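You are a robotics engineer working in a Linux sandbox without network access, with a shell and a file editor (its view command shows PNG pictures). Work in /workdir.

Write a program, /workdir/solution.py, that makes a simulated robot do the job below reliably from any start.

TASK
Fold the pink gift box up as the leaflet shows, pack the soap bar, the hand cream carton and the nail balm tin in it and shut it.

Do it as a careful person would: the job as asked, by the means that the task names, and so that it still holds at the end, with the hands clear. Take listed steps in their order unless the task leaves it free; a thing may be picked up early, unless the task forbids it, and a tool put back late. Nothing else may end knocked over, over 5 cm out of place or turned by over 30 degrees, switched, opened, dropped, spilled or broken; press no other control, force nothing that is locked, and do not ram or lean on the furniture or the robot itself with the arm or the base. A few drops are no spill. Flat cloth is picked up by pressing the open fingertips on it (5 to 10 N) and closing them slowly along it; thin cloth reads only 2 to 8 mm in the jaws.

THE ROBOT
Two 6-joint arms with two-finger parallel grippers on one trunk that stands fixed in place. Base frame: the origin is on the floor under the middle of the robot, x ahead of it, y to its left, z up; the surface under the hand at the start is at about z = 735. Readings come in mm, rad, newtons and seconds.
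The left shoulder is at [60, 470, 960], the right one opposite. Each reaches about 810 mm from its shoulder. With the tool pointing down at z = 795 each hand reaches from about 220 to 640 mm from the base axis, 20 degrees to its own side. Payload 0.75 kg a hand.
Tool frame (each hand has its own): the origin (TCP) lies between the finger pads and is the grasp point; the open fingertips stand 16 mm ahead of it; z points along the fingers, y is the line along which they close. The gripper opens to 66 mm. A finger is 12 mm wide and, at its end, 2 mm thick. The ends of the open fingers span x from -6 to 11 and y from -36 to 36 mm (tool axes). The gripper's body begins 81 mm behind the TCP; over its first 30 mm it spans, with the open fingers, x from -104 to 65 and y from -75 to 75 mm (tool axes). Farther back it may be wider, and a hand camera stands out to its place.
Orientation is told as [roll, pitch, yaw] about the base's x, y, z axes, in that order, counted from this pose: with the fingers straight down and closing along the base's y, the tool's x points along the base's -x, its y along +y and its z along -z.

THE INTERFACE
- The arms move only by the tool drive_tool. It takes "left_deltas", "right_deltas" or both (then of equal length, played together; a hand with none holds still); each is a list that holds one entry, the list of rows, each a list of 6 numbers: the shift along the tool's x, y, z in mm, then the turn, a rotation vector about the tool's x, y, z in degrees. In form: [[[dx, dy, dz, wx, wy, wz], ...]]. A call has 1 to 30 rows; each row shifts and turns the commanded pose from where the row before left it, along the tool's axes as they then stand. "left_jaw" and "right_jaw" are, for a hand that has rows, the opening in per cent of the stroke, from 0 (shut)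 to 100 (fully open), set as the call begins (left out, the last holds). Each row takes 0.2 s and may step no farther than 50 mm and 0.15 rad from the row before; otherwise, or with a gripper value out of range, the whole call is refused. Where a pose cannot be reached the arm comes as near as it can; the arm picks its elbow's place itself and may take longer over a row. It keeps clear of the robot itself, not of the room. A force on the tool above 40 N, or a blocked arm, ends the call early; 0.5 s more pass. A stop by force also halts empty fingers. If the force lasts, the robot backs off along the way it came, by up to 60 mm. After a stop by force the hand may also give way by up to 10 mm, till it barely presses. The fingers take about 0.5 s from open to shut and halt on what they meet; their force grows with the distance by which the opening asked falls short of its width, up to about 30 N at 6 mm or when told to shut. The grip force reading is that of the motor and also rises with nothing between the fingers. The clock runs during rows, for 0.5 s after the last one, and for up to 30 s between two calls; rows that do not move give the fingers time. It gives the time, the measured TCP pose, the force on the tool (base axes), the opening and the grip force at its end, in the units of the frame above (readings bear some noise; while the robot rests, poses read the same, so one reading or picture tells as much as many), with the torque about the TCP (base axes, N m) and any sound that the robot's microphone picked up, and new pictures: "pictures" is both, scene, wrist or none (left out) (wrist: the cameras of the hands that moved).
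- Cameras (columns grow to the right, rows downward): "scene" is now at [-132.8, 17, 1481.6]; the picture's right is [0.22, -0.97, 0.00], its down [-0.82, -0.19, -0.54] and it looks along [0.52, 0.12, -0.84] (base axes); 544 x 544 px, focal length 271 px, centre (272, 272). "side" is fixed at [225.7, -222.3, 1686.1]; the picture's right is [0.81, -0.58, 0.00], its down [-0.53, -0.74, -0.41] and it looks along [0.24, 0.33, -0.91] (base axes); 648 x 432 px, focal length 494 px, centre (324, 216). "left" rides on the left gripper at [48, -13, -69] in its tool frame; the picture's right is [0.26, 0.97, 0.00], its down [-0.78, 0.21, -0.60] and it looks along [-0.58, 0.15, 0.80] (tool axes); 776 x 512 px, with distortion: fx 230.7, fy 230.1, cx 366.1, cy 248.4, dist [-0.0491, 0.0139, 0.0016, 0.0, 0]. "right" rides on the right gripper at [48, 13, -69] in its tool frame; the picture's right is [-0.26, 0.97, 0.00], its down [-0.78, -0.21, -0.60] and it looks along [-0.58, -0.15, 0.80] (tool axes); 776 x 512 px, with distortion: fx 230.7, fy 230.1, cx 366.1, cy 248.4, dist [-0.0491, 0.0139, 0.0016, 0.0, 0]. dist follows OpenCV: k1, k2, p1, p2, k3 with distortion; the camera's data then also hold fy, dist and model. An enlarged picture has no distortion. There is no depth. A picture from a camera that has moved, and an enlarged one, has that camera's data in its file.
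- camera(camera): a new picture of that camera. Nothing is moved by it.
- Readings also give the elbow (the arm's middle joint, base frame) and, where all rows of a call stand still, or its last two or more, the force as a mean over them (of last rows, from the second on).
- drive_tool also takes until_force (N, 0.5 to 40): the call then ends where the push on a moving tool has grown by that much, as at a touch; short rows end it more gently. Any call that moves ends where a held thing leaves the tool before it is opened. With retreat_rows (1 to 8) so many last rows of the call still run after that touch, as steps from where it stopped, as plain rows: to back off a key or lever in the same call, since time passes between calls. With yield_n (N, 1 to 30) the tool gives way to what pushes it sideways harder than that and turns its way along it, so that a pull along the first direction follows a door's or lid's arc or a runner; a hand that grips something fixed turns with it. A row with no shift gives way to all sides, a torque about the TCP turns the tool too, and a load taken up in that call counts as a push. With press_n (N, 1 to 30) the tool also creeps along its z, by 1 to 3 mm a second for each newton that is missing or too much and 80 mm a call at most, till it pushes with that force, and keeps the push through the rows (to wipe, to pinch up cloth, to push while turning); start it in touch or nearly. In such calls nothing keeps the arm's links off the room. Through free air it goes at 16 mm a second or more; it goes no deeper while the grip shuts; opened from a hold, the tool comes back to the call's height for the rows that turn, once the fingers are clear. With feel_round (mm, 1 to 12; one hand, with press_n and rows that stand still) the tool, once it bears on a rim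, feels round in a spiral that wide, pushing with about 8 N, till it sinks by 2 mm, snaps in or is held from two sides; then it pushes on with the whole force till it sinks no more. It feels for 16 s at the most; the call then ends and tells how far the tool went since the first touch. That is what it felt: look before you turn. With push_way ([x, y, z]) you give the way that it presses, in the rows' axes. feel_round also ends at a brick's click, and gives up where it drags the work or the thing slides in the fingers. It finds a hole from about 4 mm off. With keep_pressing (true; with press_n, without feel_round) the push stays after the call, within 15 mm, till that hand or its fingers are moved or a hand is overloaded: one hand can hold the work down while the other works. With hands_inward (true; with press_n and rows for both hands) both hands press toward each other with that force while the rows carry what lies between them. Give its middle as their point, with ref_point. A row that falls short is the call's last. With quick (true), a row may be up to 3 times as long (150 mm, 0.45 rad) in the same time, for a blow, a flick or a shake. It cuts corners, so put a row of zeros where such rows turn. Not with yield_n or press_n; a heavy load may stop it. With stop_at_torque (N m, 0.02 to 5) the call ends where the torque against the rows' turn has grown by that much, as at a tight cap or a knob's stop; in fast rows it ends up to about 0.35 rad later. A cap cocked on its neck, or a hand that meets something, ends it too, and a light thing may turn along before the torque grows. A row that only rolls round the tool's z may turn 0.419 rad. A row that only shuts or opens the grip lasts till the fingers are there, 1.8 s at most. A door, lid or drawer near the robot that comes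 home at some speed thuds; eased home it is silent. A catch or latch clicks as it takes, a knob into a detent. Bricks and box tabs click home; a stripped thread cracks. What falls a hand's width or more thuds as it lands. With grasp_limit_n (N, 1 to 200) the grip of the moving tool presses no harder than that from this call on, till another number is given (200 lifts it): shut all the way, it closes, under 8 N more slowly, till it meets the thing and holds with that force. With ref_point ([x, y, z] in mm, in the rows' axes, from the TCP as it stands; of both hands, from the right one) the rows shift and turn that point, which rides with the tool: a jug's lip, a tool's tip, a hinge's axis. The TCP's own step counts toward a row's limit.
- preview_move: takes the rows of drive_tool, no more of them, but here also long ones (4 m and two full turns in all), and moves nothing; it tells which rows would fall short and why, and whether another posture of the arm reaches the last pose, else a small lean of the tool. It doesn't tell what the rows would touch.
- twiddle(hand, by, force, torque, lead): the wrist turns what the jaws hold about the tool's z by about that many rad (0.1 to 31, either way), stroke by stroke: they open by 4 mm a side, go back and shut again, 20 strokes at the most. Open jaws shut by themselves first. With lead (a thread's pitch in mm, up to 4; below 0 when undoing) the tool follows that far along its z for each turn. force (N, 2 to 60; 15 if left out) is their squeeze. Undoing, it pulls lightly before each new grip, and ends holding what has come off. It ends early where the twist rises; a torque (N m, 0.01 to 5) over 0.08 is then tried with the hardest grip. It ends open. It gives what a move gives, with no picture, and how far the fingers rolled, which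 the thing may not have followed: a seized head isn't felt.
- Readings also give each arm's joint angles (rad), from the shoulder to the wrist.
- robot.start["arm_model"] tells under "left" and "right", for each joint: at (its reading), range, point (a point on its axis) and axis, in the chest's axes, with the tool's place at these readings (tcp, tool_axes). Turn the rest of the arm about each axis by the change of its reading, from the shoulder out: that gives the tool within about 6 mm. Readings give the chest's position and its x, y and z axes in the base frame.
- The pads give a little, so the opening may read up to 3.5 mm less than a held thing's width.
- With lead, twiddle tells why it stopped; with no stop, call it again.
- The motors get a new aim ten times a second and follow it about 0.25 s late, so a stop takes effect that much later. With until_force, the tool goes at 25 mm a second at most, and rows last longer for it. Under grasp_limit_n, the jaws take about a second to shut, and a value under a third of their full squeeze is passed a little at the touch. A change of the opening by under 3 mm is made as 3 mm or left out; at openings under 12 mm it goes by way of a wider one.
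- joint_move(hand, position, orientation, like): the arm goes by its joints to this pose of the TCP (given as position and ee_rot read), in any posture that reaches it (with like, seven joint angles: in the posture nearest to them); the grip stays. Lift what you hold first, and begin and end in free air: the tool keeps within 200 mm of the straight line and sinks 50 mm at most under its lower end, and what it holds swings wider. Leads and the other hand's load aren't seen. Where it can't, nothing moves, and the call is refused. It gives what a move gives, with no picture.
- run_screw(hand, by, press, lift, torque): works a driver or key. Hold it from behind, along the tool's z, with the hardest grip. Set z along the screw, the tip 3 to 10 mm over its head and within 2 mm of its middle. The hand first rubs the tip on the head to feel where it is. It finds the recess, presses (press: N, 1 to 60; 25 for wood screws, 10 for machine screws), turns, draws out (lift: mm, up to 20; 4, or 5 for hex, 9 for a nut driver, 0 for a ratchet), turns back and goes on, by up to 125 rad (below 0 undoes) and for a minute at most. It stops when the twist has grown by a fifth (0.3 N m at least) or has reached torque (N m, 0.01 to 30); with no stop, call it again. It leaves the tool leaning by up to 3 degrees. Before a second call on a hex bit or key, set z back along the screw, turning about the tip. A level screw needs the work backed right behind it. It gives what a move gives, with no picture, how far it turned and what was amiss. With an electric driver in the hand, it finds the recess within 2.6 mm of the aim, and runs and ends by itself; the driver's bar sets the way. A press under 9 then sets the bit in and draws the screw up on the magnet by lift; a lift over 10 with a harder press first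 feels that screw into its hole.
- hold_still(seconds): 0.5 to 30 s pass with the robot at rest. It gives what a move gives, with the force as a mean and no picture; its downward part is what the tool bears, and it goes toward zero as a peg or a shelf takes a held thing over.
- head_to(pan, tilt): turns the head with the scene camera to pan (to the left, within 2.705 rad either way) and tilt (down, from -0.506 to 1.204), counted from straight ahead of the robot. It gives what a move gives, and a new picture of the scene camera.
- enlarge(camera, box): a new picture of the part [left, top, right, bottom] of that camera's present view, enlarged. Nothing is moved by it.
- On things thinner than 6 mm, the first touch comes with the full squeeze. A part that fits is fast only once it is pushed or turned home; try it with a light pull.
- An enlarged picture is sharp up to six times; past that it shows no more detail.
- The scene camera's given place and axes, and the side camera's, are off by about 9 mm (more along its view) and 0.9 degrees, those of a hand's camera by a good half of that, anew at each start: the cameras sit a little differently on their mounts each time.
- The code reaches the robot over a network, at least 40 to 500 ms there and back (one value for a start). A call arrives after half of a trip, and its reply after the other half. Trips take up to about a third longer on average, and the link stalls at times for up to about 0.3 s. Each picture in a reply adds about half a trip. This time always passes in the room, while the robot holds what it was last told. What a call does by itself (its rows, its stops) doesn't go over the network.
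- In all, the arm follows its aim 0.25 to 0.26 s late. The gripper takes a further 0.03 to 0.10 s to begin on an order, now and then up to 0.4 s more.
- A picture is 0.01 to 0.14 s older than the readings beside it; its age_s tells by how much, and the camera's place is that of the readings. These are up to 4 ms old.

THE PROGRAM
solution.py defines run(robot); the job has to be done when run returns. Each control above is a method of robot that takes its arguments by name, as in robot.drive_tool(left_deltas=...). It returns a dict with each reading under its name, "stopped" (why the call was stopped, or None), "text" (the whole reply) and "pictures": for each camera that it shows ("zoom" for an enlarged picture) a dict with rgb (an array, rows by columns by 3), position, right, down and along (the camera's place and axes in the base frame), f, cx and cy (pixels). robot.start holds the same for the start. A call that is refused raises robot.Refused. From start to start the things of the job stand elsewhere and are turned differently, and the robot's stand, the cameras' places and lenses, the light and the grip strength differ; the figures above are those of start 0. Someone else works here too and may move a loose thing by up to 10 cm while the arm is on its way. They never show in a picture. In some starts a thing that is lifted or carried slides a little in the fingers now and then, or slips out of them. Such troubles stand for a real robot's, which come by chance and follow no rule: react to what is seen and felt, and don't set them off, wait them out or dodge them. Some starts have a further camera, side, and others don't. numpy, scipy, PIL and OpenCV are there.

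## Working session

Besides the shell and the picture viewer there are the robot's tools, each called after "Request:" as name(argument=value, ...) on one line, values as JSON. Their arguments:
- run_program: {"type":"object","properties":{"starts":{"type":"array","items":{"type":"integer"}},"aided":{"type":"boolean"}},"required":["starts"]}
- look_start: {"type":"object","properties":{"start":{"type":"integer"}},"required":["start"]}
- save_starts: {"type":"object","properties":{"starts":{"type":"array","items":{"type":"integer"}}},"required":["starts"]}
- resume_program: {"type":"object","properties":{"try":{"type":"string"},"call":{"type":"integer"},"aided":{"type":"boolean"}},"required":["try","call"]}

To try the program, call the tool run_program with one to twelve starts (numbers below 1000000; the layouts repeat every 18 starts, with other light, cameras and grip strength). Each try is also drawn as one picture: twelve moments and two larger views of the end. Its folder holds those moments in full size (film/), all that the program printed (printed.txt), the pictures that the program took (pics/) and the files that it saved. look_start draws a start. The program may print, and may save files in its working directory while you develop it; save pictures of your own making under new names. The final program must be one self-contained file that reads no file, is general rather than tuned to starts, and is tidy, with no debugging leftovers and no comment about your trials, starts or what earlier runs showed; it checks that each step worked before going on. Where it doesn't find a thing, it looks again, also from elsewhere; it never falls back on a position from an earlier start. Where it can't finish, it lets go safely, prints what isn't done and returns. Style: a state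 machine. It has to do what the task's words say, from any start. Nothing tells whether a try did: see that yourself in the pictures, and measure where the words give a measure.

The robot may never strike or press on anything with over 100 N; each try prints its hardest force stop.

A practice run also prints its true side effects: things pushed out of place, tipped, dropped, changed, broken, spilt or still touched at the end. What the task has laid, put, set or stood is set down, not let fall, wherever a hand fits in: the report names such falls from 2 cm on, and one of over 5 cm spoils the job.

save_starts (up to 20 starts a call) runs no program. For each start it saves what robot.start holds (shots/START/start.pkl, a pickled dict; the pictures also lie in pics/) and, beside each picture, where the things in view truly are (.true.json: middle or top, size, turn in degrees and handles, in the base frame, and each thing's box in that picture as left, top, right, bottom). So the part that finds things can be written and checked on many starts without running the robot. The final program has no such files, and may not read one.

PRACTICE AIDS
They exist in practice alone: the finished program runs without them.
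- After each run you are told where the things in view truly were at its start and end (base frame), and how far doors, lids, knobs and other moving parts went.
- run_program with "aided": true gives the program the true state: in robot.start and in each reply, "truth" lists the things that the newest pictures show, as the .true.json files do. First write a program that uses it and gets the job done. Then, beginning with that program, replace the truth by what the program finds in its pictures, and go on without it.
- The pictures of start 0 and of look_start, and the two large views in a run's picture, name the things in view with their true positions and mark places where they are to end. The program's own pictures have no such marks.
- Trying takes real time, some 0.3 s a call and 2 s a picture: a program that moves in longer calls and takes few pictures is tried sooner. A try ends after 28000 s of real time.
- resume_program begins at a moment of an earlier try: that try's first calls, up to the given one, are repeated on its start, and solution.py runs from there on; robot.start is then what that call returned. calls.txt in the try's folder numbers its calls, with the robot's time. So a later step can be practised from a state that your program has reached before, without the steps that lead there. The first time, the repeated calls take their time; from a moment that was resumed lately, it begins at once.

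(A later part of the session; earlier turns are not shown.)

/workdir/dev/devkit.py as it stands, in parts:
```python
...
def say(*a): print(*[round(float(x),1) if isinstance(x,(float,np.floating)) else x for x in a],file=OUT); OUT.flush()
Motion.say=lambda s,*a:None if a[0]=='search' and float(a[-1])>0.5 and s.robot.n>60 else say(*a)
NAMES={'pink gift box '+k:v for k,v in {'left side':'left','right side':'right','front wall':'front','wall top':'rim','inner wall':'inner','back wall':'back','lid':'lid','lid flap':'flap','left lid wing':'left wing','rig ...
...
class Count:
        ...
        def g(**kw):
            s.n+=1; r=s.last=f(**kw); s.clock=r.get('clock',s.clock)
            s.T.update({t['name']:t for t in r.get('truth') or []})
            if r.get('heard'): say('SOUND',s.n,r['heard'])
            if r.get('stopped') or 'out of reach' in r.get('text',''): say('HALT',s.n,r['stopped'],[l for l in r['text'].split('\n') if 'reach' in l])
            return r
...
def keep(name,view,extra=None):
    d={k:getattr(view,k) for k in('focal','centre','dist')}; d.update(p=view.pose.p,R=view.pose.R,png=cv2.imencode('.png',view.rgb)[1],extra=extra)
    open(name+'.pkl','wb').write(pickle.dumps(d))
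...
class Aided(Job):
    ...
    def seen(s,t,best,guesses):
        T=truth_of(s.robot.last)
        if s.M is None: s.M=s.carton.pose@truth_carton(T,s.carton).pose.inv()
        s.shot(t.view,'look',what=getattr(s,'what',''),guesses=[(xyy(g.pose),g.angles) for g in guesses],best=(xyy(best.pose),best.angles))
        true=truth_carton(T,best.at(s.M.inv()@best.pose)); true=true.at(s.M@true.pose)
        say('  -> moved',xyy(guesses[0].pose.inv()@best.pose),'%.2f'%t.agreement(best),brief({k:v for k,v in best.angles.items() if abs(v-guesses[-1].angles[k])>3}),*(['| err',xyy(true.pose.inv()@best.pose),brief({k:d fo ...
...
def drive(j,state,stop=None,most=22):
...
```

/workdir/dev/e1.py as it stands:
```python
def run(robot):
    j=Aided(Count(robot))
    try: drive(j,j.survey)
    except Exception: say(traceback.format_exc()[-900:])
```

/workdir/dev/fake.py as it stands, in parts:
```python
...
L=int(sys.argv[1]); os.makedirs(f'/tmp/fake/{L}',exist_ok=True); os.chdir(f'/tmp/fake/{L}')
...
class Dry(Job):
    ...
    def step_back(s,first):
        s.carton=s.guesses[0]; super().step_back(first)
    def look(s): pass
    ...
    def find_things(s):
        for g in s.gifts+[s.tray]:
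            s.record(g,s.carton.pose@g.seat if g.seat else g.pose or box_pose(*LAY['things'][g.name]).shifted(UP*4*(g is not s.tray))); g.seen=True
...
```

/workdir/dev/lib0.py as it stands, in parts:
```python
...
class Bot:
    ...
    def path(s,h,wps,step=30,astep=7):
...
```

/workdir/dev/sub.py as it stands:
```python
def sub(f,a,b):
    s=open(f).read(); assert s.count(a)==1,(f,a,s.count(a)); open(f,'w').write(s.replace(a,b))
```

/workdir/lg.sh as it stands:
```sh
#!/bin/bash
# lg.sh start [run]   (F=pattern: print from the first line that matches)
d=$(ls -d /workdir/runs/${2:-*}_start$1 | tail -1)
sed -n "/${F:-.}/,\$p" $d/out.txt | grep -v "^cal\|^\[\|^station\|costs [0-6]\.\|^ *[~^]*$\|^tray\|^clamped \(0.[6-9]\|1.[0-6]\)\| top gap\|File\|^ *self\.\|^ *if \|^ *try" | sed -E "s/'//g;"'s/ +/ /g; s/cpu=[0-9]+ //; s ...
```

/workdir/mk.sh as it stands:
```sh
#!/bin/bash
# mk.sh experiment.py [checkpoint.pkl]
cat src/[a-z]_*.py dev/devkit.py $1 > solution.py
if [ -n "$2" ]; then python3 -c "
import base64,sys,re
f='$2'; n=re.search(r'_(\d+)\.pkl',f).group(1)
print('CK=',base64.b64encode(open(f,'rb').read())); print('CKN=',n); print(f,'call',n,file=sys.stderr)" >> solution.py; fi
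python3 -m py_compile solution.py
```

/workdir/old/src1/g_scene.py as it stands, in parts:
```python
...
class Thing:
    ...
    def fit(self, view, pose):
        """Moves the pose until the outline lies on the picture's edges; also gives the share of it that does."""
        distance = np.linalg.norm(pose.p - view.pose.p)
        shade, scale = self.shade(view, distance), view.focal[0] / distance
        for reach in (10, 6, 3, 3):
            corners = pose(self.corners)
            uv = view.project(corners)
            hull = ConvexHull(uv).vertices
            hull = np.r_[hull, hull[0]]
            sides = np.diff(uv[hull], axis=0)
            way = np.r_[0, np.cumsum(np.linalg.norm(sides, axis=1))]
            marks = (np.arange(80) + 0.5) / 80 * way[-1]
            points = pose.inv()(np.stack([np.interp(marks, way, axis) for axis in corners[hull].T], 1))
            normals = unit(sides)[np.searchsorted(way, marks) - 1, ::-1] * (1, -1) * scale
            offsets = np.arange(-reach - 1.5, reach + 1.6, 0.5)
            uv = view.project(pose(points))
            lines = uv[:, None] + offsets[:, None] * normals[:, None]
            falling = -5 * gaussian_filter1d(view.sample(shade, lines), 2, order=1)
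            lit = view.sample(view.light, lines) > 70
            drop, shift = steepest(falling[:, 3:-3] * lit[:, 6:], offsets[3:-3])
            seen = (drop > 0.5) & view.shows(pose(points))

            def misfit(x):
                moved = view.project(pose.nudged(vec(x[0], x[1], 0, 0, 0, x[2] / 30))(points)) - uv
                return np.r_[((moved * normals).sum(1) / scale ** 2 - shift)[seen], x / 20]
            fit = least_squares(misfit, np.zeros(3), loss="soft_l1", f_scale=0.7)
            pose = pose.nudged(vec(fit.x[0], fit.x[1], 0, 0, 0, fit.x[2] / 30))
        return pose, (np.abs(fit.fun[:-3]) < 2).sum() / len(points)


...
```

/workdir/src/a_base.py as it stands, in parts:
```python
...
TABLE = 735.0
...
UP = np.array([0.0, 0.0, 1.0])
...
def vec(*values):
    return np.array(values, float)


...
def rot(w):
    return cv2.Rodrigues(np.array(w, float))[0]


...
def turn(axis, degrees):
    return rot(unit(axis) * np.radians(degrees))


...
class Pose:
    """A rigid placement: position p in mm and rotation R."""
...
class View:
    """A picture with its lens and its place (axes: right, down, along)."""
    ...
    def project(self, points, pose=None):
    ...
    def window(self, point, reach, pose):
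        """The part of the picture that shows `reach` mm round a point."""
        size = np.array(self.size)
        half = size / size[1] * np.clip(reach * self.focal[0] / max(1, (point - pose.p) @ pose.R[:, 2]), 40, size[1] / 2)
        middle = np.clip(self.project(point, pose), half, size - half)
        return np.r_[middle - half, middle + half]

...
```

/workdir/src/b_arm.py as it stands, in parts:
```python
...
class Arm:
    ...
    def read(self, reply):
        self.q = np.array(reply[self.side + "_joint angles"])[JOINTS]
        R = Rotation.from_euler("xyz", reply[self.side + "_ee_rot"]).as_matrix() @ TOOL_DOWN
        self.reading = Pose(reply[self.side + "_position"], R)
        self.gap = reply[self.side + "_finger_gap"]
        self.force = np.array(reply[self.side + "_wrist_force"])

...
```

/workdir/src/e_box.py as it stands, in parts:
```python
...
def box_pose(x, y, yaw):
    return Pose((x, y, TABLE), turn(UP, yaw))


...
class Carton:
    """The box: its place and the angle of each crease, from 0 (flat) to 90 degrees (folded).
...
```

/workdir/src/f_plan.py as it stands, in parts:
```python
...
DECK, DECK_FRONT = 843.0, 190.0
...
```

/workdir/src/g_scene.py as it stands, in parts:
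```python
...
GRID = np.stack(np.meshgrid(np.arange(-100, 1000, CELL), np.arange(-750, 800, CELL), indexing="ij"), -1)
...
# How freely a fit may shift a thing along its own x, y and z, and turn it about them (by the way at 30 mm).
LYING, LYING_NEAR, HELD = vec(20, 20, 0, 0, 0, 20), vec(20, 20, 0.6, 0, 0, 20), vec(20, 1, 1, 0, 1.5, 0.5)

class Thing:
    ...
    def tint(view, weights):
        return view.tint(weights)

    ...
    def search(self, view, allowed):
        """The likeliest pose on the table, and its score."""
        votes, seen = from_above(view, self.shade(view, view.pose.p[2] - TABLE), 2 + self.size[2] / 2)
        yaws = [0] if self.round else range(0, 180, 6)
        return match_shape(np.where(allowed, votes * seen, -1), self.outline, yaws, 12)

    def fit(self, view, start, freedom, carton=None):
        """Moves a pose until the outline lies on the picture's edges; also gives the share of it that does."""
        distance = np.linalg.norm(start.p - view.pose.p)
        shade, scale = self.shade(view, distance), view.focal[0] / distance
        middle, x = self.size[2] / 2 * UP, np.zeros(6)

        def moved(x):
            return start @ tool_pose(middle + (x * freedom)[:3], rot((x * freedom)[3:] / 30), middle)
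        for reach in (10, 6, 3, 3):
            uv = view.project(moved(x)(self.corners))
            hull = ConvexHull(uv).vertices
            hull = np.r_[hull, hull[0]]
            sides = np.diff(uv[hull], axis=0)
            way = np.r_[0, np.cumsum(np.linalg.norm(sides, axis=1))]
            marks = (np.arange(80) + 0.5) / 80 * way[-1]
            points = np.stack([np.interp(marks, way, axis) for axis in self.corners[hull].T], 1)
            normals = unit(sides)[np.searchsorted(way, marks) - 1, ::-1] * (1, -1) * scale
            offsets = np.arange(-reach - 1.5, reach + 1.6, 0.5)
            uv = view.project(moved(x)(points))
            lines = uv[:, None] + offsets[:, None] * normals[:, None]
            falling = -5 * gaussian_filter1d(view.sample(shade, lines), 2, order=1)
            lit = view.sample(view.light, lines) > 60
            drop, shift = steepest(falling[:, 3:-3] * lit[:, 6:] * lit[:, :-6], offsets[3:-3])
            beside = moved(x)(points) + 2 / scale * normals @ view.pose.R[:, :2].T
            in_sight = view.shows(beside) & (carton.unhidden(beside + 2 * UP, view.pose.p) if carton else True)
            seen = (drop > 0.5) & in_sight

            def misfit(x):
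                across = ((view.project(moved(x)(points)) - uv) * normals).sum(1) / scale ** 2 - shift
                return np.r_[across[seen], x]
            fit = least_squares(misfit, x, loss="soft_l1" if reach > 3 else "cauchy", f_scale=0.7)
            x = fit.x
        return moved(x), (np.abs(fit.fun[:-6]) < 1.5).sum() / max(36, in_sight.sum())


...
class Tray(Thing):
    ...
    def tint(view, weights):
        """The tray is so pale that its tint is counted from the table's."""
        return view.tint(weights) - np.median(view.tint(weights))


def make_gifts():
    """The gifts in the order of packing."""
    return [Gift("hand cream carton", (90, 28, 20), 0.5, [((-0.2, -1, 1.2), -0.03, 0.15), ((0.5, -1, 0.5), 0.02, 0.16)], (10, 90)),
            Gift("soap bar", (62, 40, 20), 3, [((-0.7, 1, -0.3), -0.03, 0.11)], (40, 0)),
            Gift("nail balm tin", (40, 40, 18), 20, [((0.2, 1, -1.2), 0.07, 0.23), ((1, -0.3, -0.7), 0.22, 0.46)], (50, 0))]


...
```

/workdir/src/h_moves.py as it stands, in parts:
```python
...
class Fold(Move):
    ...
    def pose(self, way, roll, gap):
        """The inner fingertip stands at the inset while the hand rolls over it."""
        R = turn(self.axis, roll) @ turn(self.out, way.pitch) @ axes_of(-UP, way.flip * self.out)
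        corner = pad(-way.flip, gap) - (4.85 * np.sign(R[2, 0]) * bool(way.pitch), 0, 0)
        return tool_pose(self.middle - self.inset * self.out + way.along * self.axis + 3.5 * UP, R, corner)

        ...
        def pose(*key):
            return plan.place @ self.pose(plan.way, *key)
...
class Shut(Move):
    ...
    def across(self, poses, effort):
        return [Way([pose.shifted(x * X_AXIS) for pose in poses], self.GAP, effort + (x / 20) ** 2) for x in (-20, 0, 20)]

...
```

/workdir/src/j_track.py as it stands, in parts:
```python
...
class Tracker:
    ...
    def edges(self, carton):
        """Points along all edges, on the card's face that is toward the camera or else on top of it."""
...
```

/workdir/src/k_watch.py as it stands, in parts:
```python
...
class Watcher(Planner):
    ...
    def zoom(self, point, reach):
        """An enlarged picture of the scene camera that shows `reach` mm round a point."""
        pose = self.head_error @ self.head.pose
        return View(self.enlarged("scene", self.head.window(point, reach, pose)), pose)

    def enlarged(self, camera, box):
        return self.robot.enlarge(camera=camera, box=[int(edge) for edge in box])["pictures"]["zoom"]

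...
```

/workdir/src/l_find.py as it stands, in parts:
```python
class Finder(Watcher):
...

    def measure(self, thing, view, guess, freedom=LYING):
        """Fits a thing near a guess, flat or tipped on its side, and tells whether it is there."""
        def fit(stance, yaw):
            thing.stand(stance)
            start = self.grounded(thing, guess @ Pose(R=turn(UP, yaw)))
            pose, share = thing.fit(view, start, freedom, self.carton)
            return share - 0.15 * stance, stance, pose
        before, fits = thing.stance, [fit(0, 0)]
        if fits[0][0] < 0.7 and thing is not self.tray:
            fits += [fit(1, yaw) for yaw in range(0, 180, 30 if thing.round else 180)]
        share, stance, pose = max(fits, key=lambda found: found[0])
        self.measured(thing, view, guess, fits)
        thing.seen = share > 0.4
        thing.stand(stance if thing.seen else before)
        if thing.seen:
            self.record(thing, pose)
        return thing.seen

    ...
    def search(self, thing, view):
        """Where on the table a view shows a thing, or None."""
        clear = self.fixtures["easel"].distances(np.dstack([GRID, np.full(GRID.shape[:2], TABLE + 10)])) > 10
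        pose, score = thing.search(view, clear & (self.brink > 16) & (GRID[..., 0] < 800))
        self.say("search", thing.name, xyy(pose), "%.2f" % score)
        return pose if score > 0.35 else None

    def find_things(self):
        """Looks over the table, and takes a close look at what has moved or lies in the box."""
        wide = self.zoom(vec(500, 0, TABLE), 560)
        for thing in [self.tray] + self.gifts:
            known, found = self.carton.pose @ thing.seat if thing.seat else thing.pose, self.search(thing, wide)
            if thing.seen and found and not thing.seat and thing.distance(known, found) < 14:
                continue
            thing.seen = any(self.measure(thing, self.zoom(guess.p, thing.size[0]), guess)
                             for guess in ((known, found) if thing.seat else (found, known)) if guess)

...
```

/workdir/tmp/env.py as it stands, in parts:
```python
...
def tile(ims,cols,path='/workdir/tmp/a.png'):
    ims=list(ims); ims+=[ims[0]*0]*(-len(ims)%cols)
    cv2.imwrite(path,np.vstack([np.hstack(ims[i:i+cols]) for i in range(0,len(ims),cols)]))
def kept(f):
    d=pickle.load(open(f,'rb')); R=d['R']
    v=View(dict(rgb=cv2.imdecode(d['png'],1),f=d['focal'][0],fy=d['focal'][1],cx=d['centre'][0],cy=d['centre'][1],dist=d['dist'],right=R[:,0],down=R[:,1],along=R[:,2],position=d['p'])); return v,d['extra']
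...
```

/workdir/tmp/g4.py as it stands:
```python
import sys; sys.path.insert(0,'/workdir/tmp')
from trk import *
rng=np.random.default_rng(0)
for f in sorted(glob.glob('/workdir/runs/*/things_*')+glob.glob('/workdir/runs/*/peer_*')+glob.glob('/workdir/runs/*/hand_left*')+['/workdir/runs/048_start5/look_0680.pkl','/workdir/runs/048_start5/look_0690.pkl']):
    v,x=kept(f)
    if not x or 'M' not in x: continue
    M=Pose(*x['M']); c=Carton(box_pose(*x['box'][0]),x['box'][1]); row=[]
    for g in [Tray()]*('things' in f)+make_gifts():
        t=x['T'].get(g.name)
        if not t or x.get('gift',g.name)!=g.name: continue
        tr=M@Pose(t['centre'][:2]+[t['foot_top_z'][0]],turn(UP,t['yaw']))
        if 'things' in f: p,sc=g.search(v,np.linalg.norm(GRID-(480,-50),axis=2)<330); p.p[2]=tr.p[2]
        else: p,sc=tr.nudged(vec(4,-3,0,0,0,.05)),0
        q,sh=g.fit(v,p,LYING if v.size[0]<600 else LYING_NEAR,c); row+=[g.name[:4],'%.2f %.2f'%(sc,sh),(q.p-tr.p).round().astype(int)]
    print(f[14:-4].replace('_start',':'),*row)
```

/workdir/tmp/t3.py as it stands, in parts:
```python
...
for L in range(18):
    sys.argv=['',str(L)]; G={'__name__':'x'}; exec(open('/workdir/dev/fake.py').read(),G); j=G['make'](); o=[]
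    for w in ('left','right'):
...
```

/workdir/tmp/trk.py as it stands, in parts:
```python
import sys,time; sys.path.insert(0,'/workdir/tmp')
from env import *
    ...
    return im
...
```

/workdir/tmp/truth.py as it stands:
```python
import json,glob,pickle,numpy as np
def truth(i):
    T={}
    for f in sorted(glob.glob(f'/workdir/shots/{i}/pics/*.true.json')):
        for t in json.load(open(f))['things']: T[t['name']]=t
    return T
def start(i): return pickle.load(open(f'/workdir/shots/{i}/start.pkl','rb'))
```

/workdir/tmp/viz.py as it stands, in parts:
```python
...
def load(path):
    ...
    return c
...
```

```bash
cd /workdir && cat > tmp/ed.py <<'E'
import sys,re; sys.path.insert(0,'dev')
from sub import sub
f='src/g_scene.py'
sub(f,'LYING, LYING_NEAR, HELD = vec(20, 20, 0, 0, 0, 20), vec(20, 20, 0.6, 0, 0, 20), vec(20, 1, 1, 0, 1.5, 0.5)','LYING, HELD = vec(20, 20, 0, 0, 0, 20), vec(20, 1, 0.2, 0, 0.6, 0.3)')
sub(f,' * lit[:, 6:] * lit[:, :-6]',' * lit[:, 6:]')
sub(f,'''    def fit(self, view, start, freedom, carton=None):
        """Moves a pose until the outline lies on the picture's edges; also gives the share of it that does."""
        distance = np.linalg.norm(start.p - view.pose.p)
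        shade, scale = self.shade(view, distance), view.focal[0] / distance
''','''    def fit(self, view, start, freedom=LYING, carton=None):
        """The pose near a start, and the share of the outline that is seen. In shade, only the top keeps its tint."""
        shade = self.shade(view, np.linalg.norm(start.p - view.pose.p))
        whole, top = (self.trace(view, shade, corners, start, freedom, carton)
                      for corners in (self.corners, self.corners[len(self.outline):]))
        return top if top[1] > whole[1] + 0.1 else whole

    def trace(self, view, shade, corners, start, freedom, carton):
        """Moves a pose until the outline of the corners lies on the picture's edges."""
        scale = view.focal[0] / np.linalg.norm(start.p - view.pose.p)
''')
sub(f,'view.project(moved(x)(self.corners))','view.project(moved(x)(corners))')
sub(f,'self.corners[hull].T','corners[hull].T')
sub(f,'((-0.7, 1, -0.3), -0.03, 0.11)','((-0.7, 1, -0.3), 0.0, 0.11)')
f='src/l_find.py'
sub(f,'guess, freedom=LYING)','guess)'); sub(f,'thing.fit(view, start, freedom, self.carton)','thing.fit(view, start, carton=self.carton)')
sub('src/i_pack.py',', LYING_NEAR','')
E
python3 tmp/ed.py; sed -i 's/LYING if v.size\[0\]<600 else LYING_NEAR/LYING/' tmp/g4.py; python3 tmp/g4.py | grep -v "^04[56]:[345]"; grep -v "^station\|costs" /tmp/fake/5/out.txt | tail -16 | cut -c1-150 | head -6; cat > tmp/g5.py <<'E'
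import sys; sys.path.insert(0,'/workdir/tmp')
from trk import *
ims=[]
for f,k in (('peer_0656',2),('hand_left_0678',2),('look_0680',2),('look_0680',1)):
    v,x=kept(f'/workdir/runs/048_start5/{f}.pkl'); g=make_gifts()[k]; t=x['T'][g.name]; c=Carton(box_pose(*x['box'][0]),x['box'][1])
    tr=Pose(*x['M'])@Pose(t['centre'][:2]+[t['foot_top_z'][0]],turn(UP,t['yaw'])); q,sh=g.fit(v,tr,LYING,c)
    uv=v.project(q(g.corners)); m=uv.mean(0); s=150/np.ptp(uv,axis=0).max(); A=np.c_[s*np.eye(2),110-s*(m-.5)]
    for im in (v.rgb[...,::-1],np.uint8(127*(1+g.shade(v,np.linalg.norm(q.p-v.pose.p))))[...,None].repeat(3,2)):
        im=cv2.warpAffine(im,A,(220,220))
        for p in (uv-m)*s+110: cv2.circle(im,tuple(np.int32(p)),1,(255,0,0),-1)
        ims.append(im)
tile(ims,4)
E
python3 tmp/g5.py
```

```text
046:0/things_0047 hand 0.68 0.78 [-3 -1  0] soap 0.42 0.60 [2 0 0] nail 0.78 0.99 [0 0 0]
046:7/things_0046 hand 0.75 0.59 [-1 -1  0] soap 0.80 0.78 [2 0 0] nail 0.74 1.00 [-1  0  0]
047:10/things_0046 hand 0.73 0.57 [-1  0  0] soap 0.59 0.99 [ 2 -1  0] nail 0.76 0.94 [0 0 0]
047:4/things_0046 hand 0.82 0.56 [-1  1  0] soap 0.86 0.60 [2 1 0] nail 0.77 1.00 [1 0 0]
048:10/things_0046 hand 0.74 0.47 [1 0 0] soap 0.58 0.96 [ 1 -1  0] nail 0.76 0.96 [-1  0  0]
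048:5/hand_left_0623 hand 0.00 0.92 [2 1 0] soap 0.00 0.75 [3 0 0] nail 0.00 0.00 [ 4 -3  0]
048:5/hand_left_0651 hand 0.00 0.54 [0 0 0] soap 0.00 0.59 [ 1 -1  0] nail 0.00 0.00 [ 4 -3  0]
048:5/hand_left_0678 hand 0.00 0.85 [2 1 0] soap 0.00 0.59 [2 4 0] nail 0.00 0.79 [2 0 0]
048:5/look_0680 hand 0.00 0.95 [3 1 0] soap 0.00 0.50 [ 0 -1  0] nail 0.00 0.41 [2 0 0]
048:5/look_0690 hand 0.00 0.93 [2 1 0] soap 0.00 0.76 [0 1 0] nail 0.00 0.66 [ 2 -1  0]
048:5/peer_0602 hand 0.00 0.89 [1 0 0]
048:5/peer_0629 soap 0.00 0.99 [3 0 0]
048:5/peer_0656 nail 0.00 0.74 [0 2 0]
048:5/things_0046 hand 0.72 0.57 [0 0 0] soap 0.67 0.86 [3 0 0] nail 0.73 0.91 [1 0 0]
048:5/things_0600 hand 0.73 0.53 [3 1 0] soap 0.65 0.84 [ 3 -1  0] nail 0.72 0.90 [1 0 0]
048:5/things_0626 hand 0.65 0.90 [3 1 0] soap 0.65 0.85 [3 0 0] nail 0.73 0.93 [1 0 0]
048:5/things_0654 hand 0.65 0.87 [3 1 0] soap 0.72 0.50 [-4  1  0] nail 0.71 0.89 [1 0 0]
048:5/things_0681 hand 0.68 0.68 [3 0 0] soap 0.72 0.49 [-4  1  0] nail 0.40 0.07 [-32 114   0]
   252 t=654 cpu=16 roll the front wall in right 0.3 {} [ 40 -58  12] [-0.3  0. ]
   252 t=654 cpu=16 hold the box down left 0.0 {} [-65  90   6] [0. 0.]
   252 t=654 cpu=16 hold the box down left 0.7 {} [-70 -56  60] [0.3 0. ]
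self.attempt(Roll(self.box))
    ~~~~~~~~~~~~^^^^^^^^^^^^^^^^
  File "/workdir/src/m_job.py", line 28, in attempt
```

View /workdir/tmp/a.png

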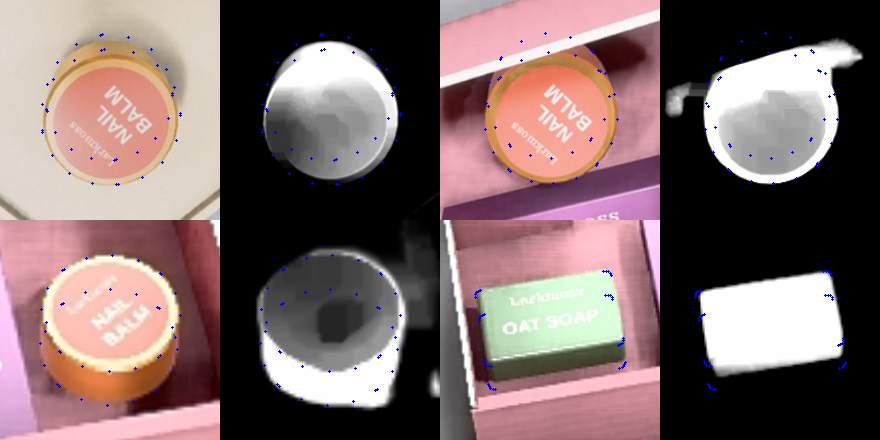

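```bash
cd /workdir && cat > tmp/ed.py <<'E'
import sys,re; sys.path.insert(0,'dev')
from sub import sub
f='src/g_scene.py'
s=open(f).read(); a,b=s.index('    def fit(self, view, start'),s.index('        middle, x = self.size[2]')
s=s[:a]+'''    def fit(self, view, start, freedom=LYING, carton=None):
        """Moves a pose until the outline lies on the picture's edges; also gives the share of it that does.

        Blur and glare make a thing look larger or smaller, so the outline may swell all round."""
        distance = np.linalg.norm(start.p - view.pose.p)
        shade, scale = self.shade(view, distance), view.focal[0] / distance
'''+s[b:]
s=s.replace('moved(x)(corners)','moved(x)(self.corners)').replace('in corners[hull].T','in self.corners[hull].T')
s=s.replace('UP, np.zeros(6)','UP, np.zeros(7)').replace('(x * freedom)[:3], rot((x * freedom)[3:] / 30)','x[:3] * freedom[:3], rot(x[3:6] * freedom[3:] / 30)')
s=s.replace('/ scale ** 2 - shift\n                return np.r_[across[seen], x]','/ scale ** 2 - shift\n                return np.r_[across[seen] + 2.5 * np.tanh(x[6]), x]').replace('fit.fun[:-6]) < 1.5','fit.fun[:-7]) < 1.5')
open(f,'w').write(s)
sub('dev/fake.py','s.carton=s.guesses[0]; super','s.carton=s.guesses[0]; s.clicks=2; super')
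E
python3 tmp/ed.py; python3 tmp/g4.py | grep -v "^04[56]:[345]";  python3 dev/fake.py 5; tail -2 /tmp/fake/5/out.txt; cat > tmp/g6.py <<'E'
import sys; sys.path.insert(0,'/workdir/tmp')
from trk import *
LAY=pickle.load(open('/workdir/tmp/layouts.pkl','rb'))
for f in sorted(glob.glob('/workdir/runs/04[678]*/things_*')):
    v,x=kept(f); L=LAY[int(f.split('start')[1].split('/')[0])]; g=Tray()
    p,sc=g.search(v,(L['brink']>16)&(GRID[...,0]<800)); q,sh=g.fit(v,p); print(f[14:-4],'%.2f %.2f'%(sc,sh),round(g.distance(p,q)),round(g.distance(q,box_pose(*L['things']['tray']))),end=' | ')
E
python3 tmp/g6.py
```

```text
046:0/things_0047 hand 0.68 0.54 [ 3 -1  0] soap 0.42 0.75 [ 0 -1  0] nail 0.78 1.00 [0 0 0]
046:7/things_0046 hand 0.75 0.94 [2 0 0] soap 0.80 0.97 [2 0 0] nail 0.74 1.00 [-1  0  0]
047:10/things_0046 hand 0.73 0.91 [1 0 0] soap 0.59 0.95 [ 2 -1  0] nail 0.76 1.00 [0 0 0]
047:4/things_0046 hand 0.82 0.71 [ 3 -1  0] soap 0.86 1.00 [2 1 0] nail 0.77 1.00 [1 0 0]
048:10/things_0046 hand 0.74 0.88 [1 0 0] soap 0.58 0.93 [ 1 -1  0] nail 0.76 1.00 [-1  0  0]
048:5/hand_left_0623 hand 0.00 0.97 [2 1 0] soap 0.00 0.95 [1 2 0] nail 0.00 0.00 [ 4 -3  0]
048:5/hand_left_0651 hand 0.00 0.54 [0 0 0] soap 0.00 0.97 [2 0 0] nail 0.00 0.00 [ 4 -3  0]
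048:5/hand_left_0678 hand 0.00 0.85 [2 1 0] soap 0.00 1.00 [2 1 0] nail 0.00 0.78 [2 0 0]
048:5/look_0680 hand 0.00 0.98 [2 1 0] soap 0.00 0.68 [3 1 0] nail 0.00 0.74 [4 0 0]
048:5/look_0690 hand 0.00 0.92 [2 1 0] soap 0.00 0.82 [1 1 0] nail 0.00 0.84 [3 0 0]
048:5/peer_0602 hand 0.00 0.97 [1 0 0]
048:5/peer_0629 soap 0.00 1.00 [2 0 0]
048:5/peer_0656 nail 0.00 0.84 [1 2 0]
048:5/things_0046 hand 0.72 0.97 [3 0 0] soap 0.67 0.89 [3 0 0] nail 0.73 1.00 [1 0 0]
048:5/things_0600 hand 0.73 0.96 [3 0 0] soap 0.65 0.89 [3 0 0] nail 0.72 1.00 [1 0 0]
048:5/things_0626 hand 0.65 1.00 [2 1 0] soap 0.65 0.89 [3 0 0] nail 0.73 1.00 [1 0 0]
048:5/things_0654 hand 0.65 0.98 [1 1 0] soap 0.72 0.54 [6 2 0] nail 0.71 1.00 [1 0 0]
048:5/things_0681 hand 0.68 0.97 [1 1 0] soap 0.72 0.59 [6 2 0] nail 0.40 0.09 [-32 115   0]
   505 t=1284 cpu=36 tuck the flap in right 0.3 {} [  0 -96  83] [0.  0.3]
DONE 529 1371.6 37.4
046_start0/things_0047 0.14 0.19 15 389 | 046_start3/things_0046 0.62 0.95 6 1 | 046_start4/things_0047 0.71 0.93 4 2 | 046_start7/things_0046 0.70 0.96 1 2 | 047_start10/things_0046 0.74 0.93 5 5 | 047_start4/things_0046 0.72 0.95 3 3 | 048_start10/things_0046 0.74 0.94 6 4 | 048_start5/things_0046 0.78 0.90 4 2 | 048_start5/things_0600 0.77 0.82 4 1 | 048_start5/things_0626 0.93 0.88 4 1 | 048_start5/things_0654 0.91 0.88 4 1 | 048_start5/things_0681 0.90 0.89 4 2 | 
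```

```bash
cd /workdir && cat > tmp/g7.py <<'E'
import sys; sys.path.insert(0,'/workdir/tmp')
from trk import *
v,x=kept('/workdir/runs/046_start0/things_0047.pkl')
tile([cv2.resize(i,(400,400)) for i in (v.rgb[...,::-1],np.uint8(127*(1+np.dstack([Tray().shade(v,900),make_gifts()[1].shade(v,900),0*v.light-1]))))],2)
E
python3 tmp/g7.py
```

```text
(no output)
```

View /workdir/tmp/a.png

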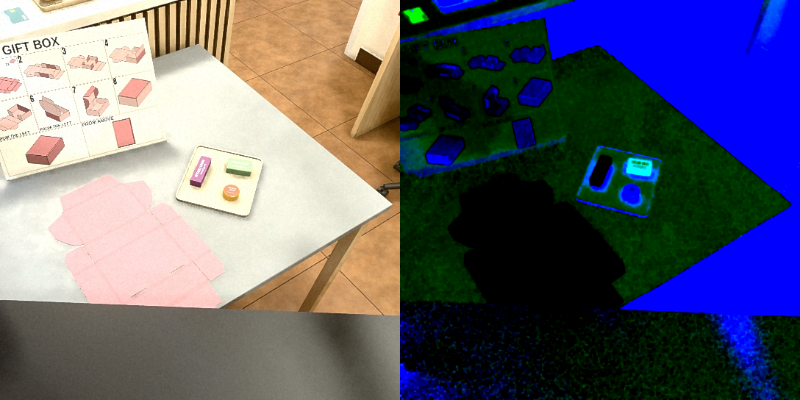

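```bash
cd /workdir && cat > tmp/ed.py <<'E'
import sys,re; sys.path.insert(0,'dev')
from sub import sub
sub('src/k_watch.py','''        """An enlarged picture of the scene camera that shows `reach` mm round a point."""
        pose = self.head_error @ self.head.pose
        return View(self.enlarged("scene", self.head.window(point, reach, pose)), pose)
''','''        """An enlarged scene picture that shows `reach` mm round a point, less the dark platform that would overexpose it."""
        pose = self.head_error @ self.head.pose
        left, top, right, bottom = self.head.window(point, reach, pose)
        deck = self.head.project([(DECK_FRONT, point[1] + aside, DECK) for aside in (-reach, reach)], pose)[:, 1].max()
        return View(self.enlarged("scene", (left, top, right, np.clip(deck + 2, top + 40, bottom))), pose)
''')
sub('src/g_scene.py','''        return view.tint(weights) - np.median(view.tint(weights))
''','''        tint = view.tint(weights)
        return tint - np.percentile(tint[view.pink < max(0.02, np.percentile(view.pink, 20))], 30)
''')
E
python3 tmp/ed.py; cat > dev/e2.py <<'E'
def run(robot):
    j=Aided(Count(robot))
    try: drive(j,j.survey,stop='fold_side_walls'); j.tray.seen=False; j.find_things(); keep('wide',j.zoom(vec(500,0,TABLE),560))
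    except Exception: say(traceback.format_exc()[-900:])
E
./mk.sh dev/e2.py
```

```text
(no output)
```

Request:
run_program(starts=[0], aided=true)

```text
start 0: the program ran to its end; ended at 102 s after 53 calls; force stops 0; side effects: none; picture: runs/049_start0/film.png
truly, at the start (base frame, mm): pink gift box middle [322.0, 90.0, 736.0], turned -52.0 degrees; soap bar middle [606.0, -127.0, 749.0], turned 80.0 degrees; pink gift box inside top [323.0, 91.0, 737.0], turned -52.0 degrees; hand cream carton middle [586.0, -30.0, 749.0], turned 162.0 degrees; nail balm tin middle [519.0, -103.0, 748.0], turned 74.0 degrees; pink gift box back wall middle [390.0, 142.0, 736.0], turned to -0.0 degrees (shut 90.0, open 0.0); pink gift box lid middle [455.0, 192.0, 736.0], turned to -0.0 degrees (shut 90.0, open 0.0); pink gift box left back ear middle [322.0, 230.0, 736.0], turned to 0.0 degrees (shut 90.0, open 0.0); pink gift box left lid wing middle [396.0, 275.0, 736.0], turned to 0.0 degrees (shut 90.0, open 0.0); pink gift box right back ear middle [458.0, 54.0, 736.0], turned to 0.0 degrees (shut 90.0, open 0.0); pink gift box left side middle [254.0, 179.0, 736.0], turned to -0.0 degrees (shut 90.0, open 0.0); pink gift box right lid wing middle [520.0, 114.0, 736.0], turned to 0.0 degrees (shut 90.0, open 0.0); pink gift box right side middle [391.0, 1.0, 736.0], turned to -0.0 degrees (shut 90.0, open 0.0); pink gift box lid flap middle [517.0, 240.0, 736.0], turned to -0.0 degrees (shut 90.0, open 0.0); pink gift box front wall middle [255.0, 38.0, 736.0], turned to -0.0 degrees (shut 90.0, open 0.0); pink gift box right front ear middle [322.0, -51.0, 736.0], turned to -0.0 degrees (shut 90.0, open 0.0)
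truly, at the end (base frame, mm): pink gift box middle [322.0, 90.0, 736.0], turned -52.0 degrees; soap bar middle [606.0, -127.0, 749.0], turned 80.0 degrees; pink gift box inside top [323.0, 91.0, 737.0], turned -52.0 degrees; hand cream carton middle [586.0, -30.0, 749.0], turned 162.0 degrees; nail balm tin middle [519.0, -103.0, 748.0], turned 74.0 degrees; pink gift box left lid wing middle [396.0, 275.0, 736.0], turned to 0.0 degrees (shut 90.0, open 0.0); pink gift box left back ear middle [322.0, 230.0, 736.0], turned to 0.0 degrees (shut 90.0, open 0.0); pink gift box left side middle [254.0, 179.0, 736.0], turned to -0.0 degrees (shut 90.0, open 0.0); pink gift box lid middle [455.0, 192.0, 736.0], turned to -0.0 degrees (shut 90.0, open 0.0); pink gift box lid flap middle [517.0, 240.0, 736.0], turned to -0.0 degrees (shut 90.0, open 0.0); pink gift box back wall middle [390.0, 142.0, 736.0], turned to -0.0 degrees (shut 90.0, open 0.0); pink gift box left front ear middle [186.0, 126.0, 736.0], turned to -0.0 degrees (shut 90.0, open 0.0); gift box leaflet middle [712.0, 292.0, 868.0], turned -67.0 degrees; pink gift box right lid wing middle [520.0, 114.0, 736.0], turned to 0.0 degrees (shut 90.0, open 0.0)
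truly, parts that move: pink gift box back wall turns from 90 (shut) to 0 (open) degrees: -0 at the start, -0 to -0 on the way, -0 at the end; pink gift box lid turns from 90 (shut) to 0 (open) degrees: -0 at the start, -0 to -0 on the way, -0 at the end; pink gift box left back ear turns from 90 (shut) to 0 (open) degrees: 0 at the start, 0 to 0 on the way, 0 at the end; pink gift box left lid wing turns from 90 (shut) to 0 (open) degrees: 0 at the start, 0 to 0 on the way, 0 at the end; pink gift box right back ear turns from 90 (shut) to 0 (open) degrees: 0 at the start, 0 to 0 on the way, 0 at the end; pink gift box left side turns from 90 (shut) to 0 (open) degrees: -0 at the start, -0 to -0 on the way, -0 at the end; pink gift box right lid wing turns from 90 (shut) to 0 (open) degrees: 0 at the start, 0 to 0 on the way, 0 at the end; pink gift box right side turns from 90 (shut) to 0 (open) degrees: -0 at the start, -0 to -0 on the way, -0 at the end
```

```bash
cd /workdir && ./lg.sh 0 && python3 -c "
import sys; sys.path.insert(0,'tmp')
from env import *
v=kept(sorted(glob.glob('runs/*_start0/wide.pkl'))[-1])[0]; print(v.size); tile([v.rgb[...,::-1]],1)"
```

```text
search tray [564 -78 72] 0.37
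 scene tray 0.93
search hand cream carton [584 -30 162] 0.61
 scene hand 0.96 err [-4.1 -0.2 0] 0.4 0
search soap bar [600 -126 84] 0.43
 scene soap 0.82 err [-5.6 -1.2 0] 0.5 0
search nail balm tin [512 -102 0] 0.76
 scene nail 1.00 err [-4.7 0.1 0] 0 0
 -> [0.3 0.5 0] 0.85 |
END 50 94.2 24.9
search tray [564 -78 72] 0.37
 scene tray 0.93
search hand cream carton [584 -30 162] 0.61
search soap bar [600 -126 84] 0.43
search nail balm tin [512 -102 0] 0.76
(544, 544)
```

View /workdir/tmp/a.png

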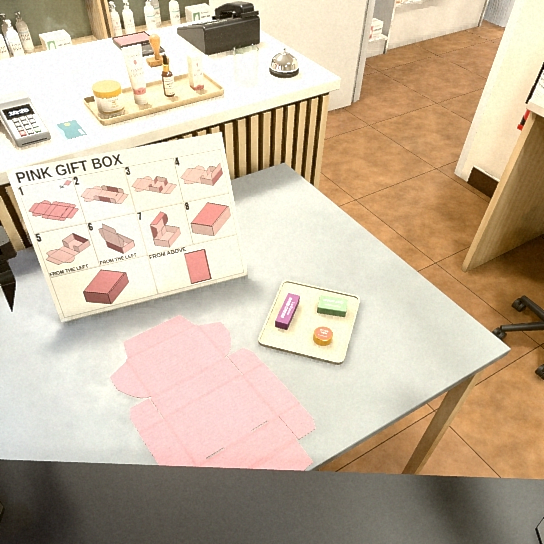

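```bash
cd /workdir && cat > tmp/ed.py <<'E'
import sys,re; sys.path.insert(0,'dev')
from sub import sub
sub('src/k_watch.py','''        return View(self.enlarged("scene", (left, top, right, np.clip(deck + 2, top + 40, bottom))), pose)
''','''        rise = np.clip(bottom - deck - 2, 0, top)
        return View(self.enlarged("scene", (left, top - rise, right, bottom - rise)), pose)
''')
sub('src/l_find.py','score > 0.35','score > 0.2')
sub('src/l_find.py','''        wide = self.zoom(vec(500, 0, TABLE), 560)
''','''        box, tray = self.carton.pose.p, self.tray.pose.p if self.tray.pose else vec(560, -300, TABLE)
        wide = self.zoom((box + tray) / 2, np.linalg.norm(box - tray) / 2 + 260)
''')
sub('dev/devkit.py',"float(a[-1])>0.5 and","float(a[-1])>0.35 and")
E
python3 tmp/ed.py; python3 -c "
import pickle,numpy as np
L=pickle.load(open('tmp/layouts.pkl','rb')); print([np.round(L[i]['things']['tray'][:2]).astype(int).tolist() for i in range(18)])"; ./mk.sh dev/e1.py
```

```text
[[566, -80], [586, -218], [420, -260], [574, -210], [500, -102], [509, -256], [594, -104], [563, 2], [502, 29], [478, -296], [620, -151], [535, -122], [547, -32], [509, -38], [401, -317], [527, -103], [577, 18], [551, -89]]
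```

Request:
run_program(starts=[18,19,20,21,22,24,25,26,27,30], aided=true)

```text
start 18: the program ran to its end; ended at 1956 s after 811 calls; force stops 0; side effects: none; picture: runs/050_start18/film.png
truly, at the start (base frame, mm): pink gift box middle [323.0, 90.0, 736.0], turned -52.0 degrees; soap bar middle [606.0, -127.0, 749.0], turned 80.0 degrees; pink gift box inside top [323.0, 91.0, 737.0], turned -52.0 degrees; hand cream carton middle [586.0, -31.0, 749.0], turned 162.0 degrees; nail balm tin middle [519.0, -103.0, 748.0], turned 74.0 degrees; pink gift box right front ear middle [322.0, -51.0, 736.0], turned to -0.0 degrees (shut 90.0, open 0.0); pink gift box right side middle [391.0, 1.0, 736.0], turned to -0.0 degrees (shut 90.0, open 0.0); pink gift box inner wall middle [210.0, 3.0, 736.0], turned to -0.0 degrees (shut 90.0, open 0.0); pink gift box wall top middle [232.0, 20.0, 736.0], turned to -0.0 degrees (shut 90.0, open 0.0); pink gift box front wall middle [255.0, 38.0, 736.0], turned to -0.0 degrees (shut 90.0, open 0.0); pink gift box left side middle [254.0, 179.0, 736.0], turned to -0.0 degrees (shut 90.0, open 0.0); pink gift box left back ear middle [322.0, 230.0, 736.0], turned to 0.0 degrees (shut 90.0, open 0.0); pink gift box back wall middle [390.0, 142.0, 736.0], turned to -0.0 degrees (shut 90.0, open 0.0); pink gift box left front ear middle [186.0, 126.0, 736.0], turned to -0.0 degrees (shut 90.0, open 0.0); pink gift box right back ear middle [458.0, 53.0, 736.0], turned to 0.0 degrees (shut 90.0, open 0.0); pink gift box left lid wing middle [396.0, 275.0, 736.0], turned to 0.0 degrees (shut 90.0, open 0.0)
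truly, at the end (base frame, mm): pink gift box middle [344.0, 74.0, 736.0], turned -45.0 degrees; soap bar middle [374.0, 47.0, 747.0], turned -44.0 degrees; pink gift box inside top [345.0, 75.0, 737.0], turned -45.0 degrees; hand cream carton middle [338.0, 84.0, 747.0], turned -135.0 degrees; nail balm tin middle [308.0, 109.0, 746.0], turned 170.0 degrees; pink gift box left lid wing middle [384.0, 229.0, 817.0], turned to 95.8 degrees (shut 90.0, open 0.0); pink gift box lid flap middle [479.0, 211.0, 855.0], turned to 51.9 degrees (shut 90.0, open 0.0); pink gift box lid middle [447.0, 178.0, 800.0], turned to -0.1 degrees (shut 90.0, open 0.0); pink gift box left back ear middle [344.0, 157.0, 762.0], turned to 86.4 degrees (shut 90.0, open 0.0); pink gift box left side middle [283.0, 134.0, 762.0], turned to 89.2 degrees (shut 90.0, open 0.0); pink gift box back wall middle [401.0, 131.0, 751.0], turned to 36.4 degrees (shut 90.0, open 0.0); pink gift box right lid wing middle [498.0, 116.0, 817.0], turned to 95.8 degrees (shut 90.0, open 0.0); pink gift box left front ear middle [263.0, 73.0, 762.0], turned to 89.6 degrees (shut 90.0, open 0.0); pink gift box right back ear middle [427.0, 75.0, 762.0], turned to 86.4 degrees (shut 90.0, open 0.0); gift box leaflet middle [712.0, 292.0, 868.0], turned -67.0 degrees; pink gift box wall top middle [304.0, 33.0, 788.0], turned to 89.3 degrees (shut 90.0, open 0.0)
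truly, parts that move: pink gift box right front ear turns from 90 (shut) to 0 (open) degrees: -0 at the start, -10.9 to 146.5 on the way, 89.6 at the end; pink gift box right side turns from 90 (shut) to 0 (open) degrees: -0 at the start, -0 to 146.2 on the way, 89.2 at the end; pink gift box inner wall turns from 90 (shut) to 0 (open) degrees: -0 at the start, -0 to 104.4 on the way, 89.9 at the end; pink gift box wall top turns from 90 (shut) to 0 (open) degrees: -0 at the start, -0.2 to 97.9 on the way, 89.3 at the end; pink gift box front wall turns from 90 (shut) to 0 (open) degrees: -0 at the start, -1.5 to 89.7 on the way, 89.5 at the end; pink gift box left side turns from 90 (shut) to 0 (open) degrees: -0 at the start, -0 to 146 on the way, 89.2 at the end; pink gift box left back ear turns from 90 (shut) to 0 (open) degrees: 0 at the start, -19.4 to 147.6 on the way, 86.4 at the end; pink gift box back wall turns from 90 (shut) to 0 (open) degrees: -0 at the start, -4.6 to 85.4 on the way, 36.4 at the end

start 19: the program ran to its end; ended at 1931 s after 833 calls; force stops 0; side effects: none; picture: runs/050_start19/film.png
truly, at the start (base frame, mm): pink gift box middle [359.0, 99.0, 736.0], turned -65.0 degrees; soap bar middle [534.0, -245.0, 749.0], turned -14.0 degrees; pink gift box inside top [360.0, 100.0, 737.0], turned -65.0 degrees; hand cream carton middle [632.0, -233.0, 749.0], turned 68.0 degrees; nail balm tin middle [565.0, -161.0, 748.0], turned -20.0 degrees; pink gift box front wall middle [281.0, 63.0, 736.0], turned to -0.0 degrees (shut 90.0, open 0.0); pink gift box wall top middle [256.0, 51.0, 736.0], turned to -0.0 degrees (shut 90.0, open 0.0); pink gift box right side middle [406.0, -3.0, 736.0], turned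 to -0.0 degrees (shut 90.0, open 0.0); pink gift box right front ear middle [328.0, -39.0, 736.0], turned to -0.0 degrees (shut 90.0, open 0.0); pink gift box back wall middle [437.0, 135.0, 736.0], turned to -0.0 degrees (shut 90.0, open 0.0); pink gift box inner wall middle [230.0, 39.0, 736.0], turned to -0.0 degrees (shut 90.0, open 0.0); pink gift box left side middle [312.0, 201.0, 736.0], turned to -0.0 degrees (shut 90.0, open 0.0); pink gift box left front ear middle [234.0, 164.0, 736.0], turned to -0.0 degrees (shut 90.0, open 0.0); pink gift box right back ear middle [483.0, 33.0, 736.0], turned to 0.0 degrees (shut 90.0, open 0.0); pink gift box left back ear middle [389.0, 236.0, 736.0], turned to 0.0 degrees (shut 90.0, open 0.0); pink gift box lid middle [511.0, 170.0, 736.0], turned to -0.0 degrees (shut 90.0, open 0.0)
truly, at the end (base frame, mm): pink gift box middle [359.0, 100.0, 736.0], turned -45.0 degrees; soap bar middle [333.0, 131.0, 747.0], turned 135.0 degrees; pink gift box inside top [360.0, 101.0, 737.0], turned -45.0 degrees; hand cream carton middle [365.0, 96.0, 747.0], turned 45.0 degrees; nail balm tin middle [395.0, 66.0, 746.0], turned 85.0 degrees; pink gift box left lid wing middle [311.0, 165.0, 817.0], turned to 94.6 degrees (shut 90.0, open 0.0); pink gift box left back ear middle [359.0, 182.0, 762.0], turned to 89.2 degrees (shut 90.0, open 0.0); pink gift box lid middle [379.0, 120.0, 828.0], turned to 52.6 degrees (shut 90.0, open 0.0); pink gift box left side middle [298.0, 161.0, 762.0], turned to 89.5 degrees (shut 90.0, open 0.0); pink gift box lid flap middle [338.0, 78.0, 878.0], turned to 18.9 degrees (shut 90.0, open 0.0); pink gift box back wall middle [404.0, 145.0, 762.0], turned to 81.5 degrees (shut 90.0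, open 0.0); pink gift box left front ear middle [279.0, 99.0, 762.0], turned to 89.6 degrees (shut 90.0, open 0.0); pink gift box right back ear middle [442.0, 99.0, 762.0], turned to 89.1 degrees (shut 90.0, open 0.0); pink gift box wall top middle [319.0, 59.0, 788.0], turned to 87.5 degrees (shut 90.0, open 0.0); pink gift box right lid wing middle [425.0, 51.0, 817.0], turned to 95.0 degrees (shut 90.0, open 0.0); gift goods tray middle [583.0, -215.0, 739.0], turned -20.0 degrees
truly, parts that move: pink gift box front wall turns from 90 (shut) to 0 (open) degrees: -0 at the start, -1.7 to 90.6 on the way, 89.5 at the end; pink gift box wall top turns from 90 (shut) to 0 (open) degrees: -0 at the start, -0 to 92.6 on the way, 87.5 at the end; pink gift box right side turns from 90 (shut) to 0 (open) degrees: -0 at the start, -0 to 146.5 on the way, 89.2 at the end; pink gift box right front ear turns from 90 (shut) to 0 (open) degrees: -0 at the start, -12.5 to 147.5 on the way, 89.6 at the end; pink gift box back wall turns from 90 (shut) to 0 (open) degrees: -0 at the start, -2 to 90.5 on the way, 81.5 at the end; pink gift box inner wall turns from 90 (shut) to 0 (open) degrees: -0 at the start, -0 to 106.4 on the way, 91.7 at the end; pink gift box left side turns from 90 (shut) to 0 (open) degrees: -0 at the start, -0 to 148.5 on the way, 89.5 at the end; pink gift box left front ear turns from 90 (shut) to 0 (open) degrees: -0 at the start, -26.6 to 148.1 on the way, 89.6 at the end

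start 20: the program ran to its end; ended at 1352 s after 569 calls; force stops 0; side effects: none; picture: runs/050_start20/film.png
truly, at the start (base frame, mm): pink gift box middle [312.0, 28.0, 736.0], turned -80.0 degrees; soap bar middle [482.0, -274.0, 749.0], turned 122.0 degrees; pink gift box inside top [313.0, 28.0, 737.0], turned -80.0 degrees; hand cream carton middle [402.0, -216.0, 749.0], turned -156.0 degrees; nail balm tin middle [401.0, -314.0, 748.0], turned 116.0 degrees; pink gift box back wall middle [396.0, 43.0, 736.0], turned to -0.0 degrees (shut 90.0, open 0.0); pink gift box left side middle [291.0, 138.0, 736.0], turned to -0.0 degrees (shut 90.0, open 0.0); pink gift box left back ear middle [375.0, 153.0, 736.0], turned to 0.0 degrees (shut 90.0, open 0.0); pink gift box right side middle [332.0, -82.0, 736.0], turned to -0.0 degrees (shut 90.0, open 0.0); pink gift box right back ear middle [415.0, -67.0, 736.0], turned to 0.0 degrees (shut 90.0, open 0.0); pink gift box lid middle [477.0, 58.0, 736.0], turned to -0.0 degrees (shut 90.0, open 0.0); pink gift box front wall middle [227.0, 12.0, 736.0], turned to -0.0 degrees (shut 90.0, open 0.0); pink gift box wall top middle [199.0, 7.0, 736.0], turned to -0.0 degrees (shut 90.0, open 0.0); gift goods tray middle [425.0, -262.0, 739.0], turned 116.0 degrees; pink gift box left lid wing middle [461.0, 159.0, 736.0], turned to 0.0 degrees (shut 90.0, open 0.0); pink gift box left front ear middle [206.0, 122.0, 736.0], turned to -0.0 degrees (shut 90.0, open 0.0)
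truly, at the end (base frame, mm): pink gift box middle [276.0, 268.0, 769.0], turned -88.0 degrees; soap bar middle [482.0, -274.0, 749.0], turned 122.0 degrees; pink gift box inside top [278.0, 268.0, 769.0], turned -88.0 degrees; hand cream carton middle [402.0, -216.0, 749.0], turned -156.0 degrees; nail balm tin middle [401.0, -314.0, 748.0], turned 116.0 degrees; pink gift box left front ear middle [240.0, 323.0, 822.0], turned to 89.6 degrees (shut 90.0, open 0.0); pink gift box left side middle [287.0, 354.0, 791.0], turned to 89.7 degrees (shut 90.0, open 0.0); pink gift box wall top middle [257.0, 267.0, 844.0], turned to 87.4 degrees (shut 90.0, open 0.0); pink gift box front wall middle [241.0, 266.0, 824.0], turned to 89.5 degrees (shut 90.0, open 0.0); pink gift box inner wall middle [245.0, 266.0, 821.0], turned to 91.8 degrees (shut 90.0, open 0.0); pink gift box left back ear middle [337.0, 329.0, 758.0], turned to 86.1 degrees (shut 90.0, open 0.0); pink gift box left lid wing middle [434.0, 355.0, 755.0], turned to 95.0 degrees (shut 90.0, open 0.0); pink gift box right front ear middle [245.0, 209.0, 823.0], turned to 89.6 degrees (shut 90.0, open 0.0); pink gift box back wall middle [352.0, 271.0, 736.0], turned to 33.6 degrees (shut 90.0, open 0.0); pink gift box right side middle [294.0, 182.0, 791.0], turned to 89.1 degrees (shut 90.0, open 0.0); pink gift box lid middle [434.0, 274.0, 736.0], turned to -0.0 degrees (shut 90.0, open 0.0)
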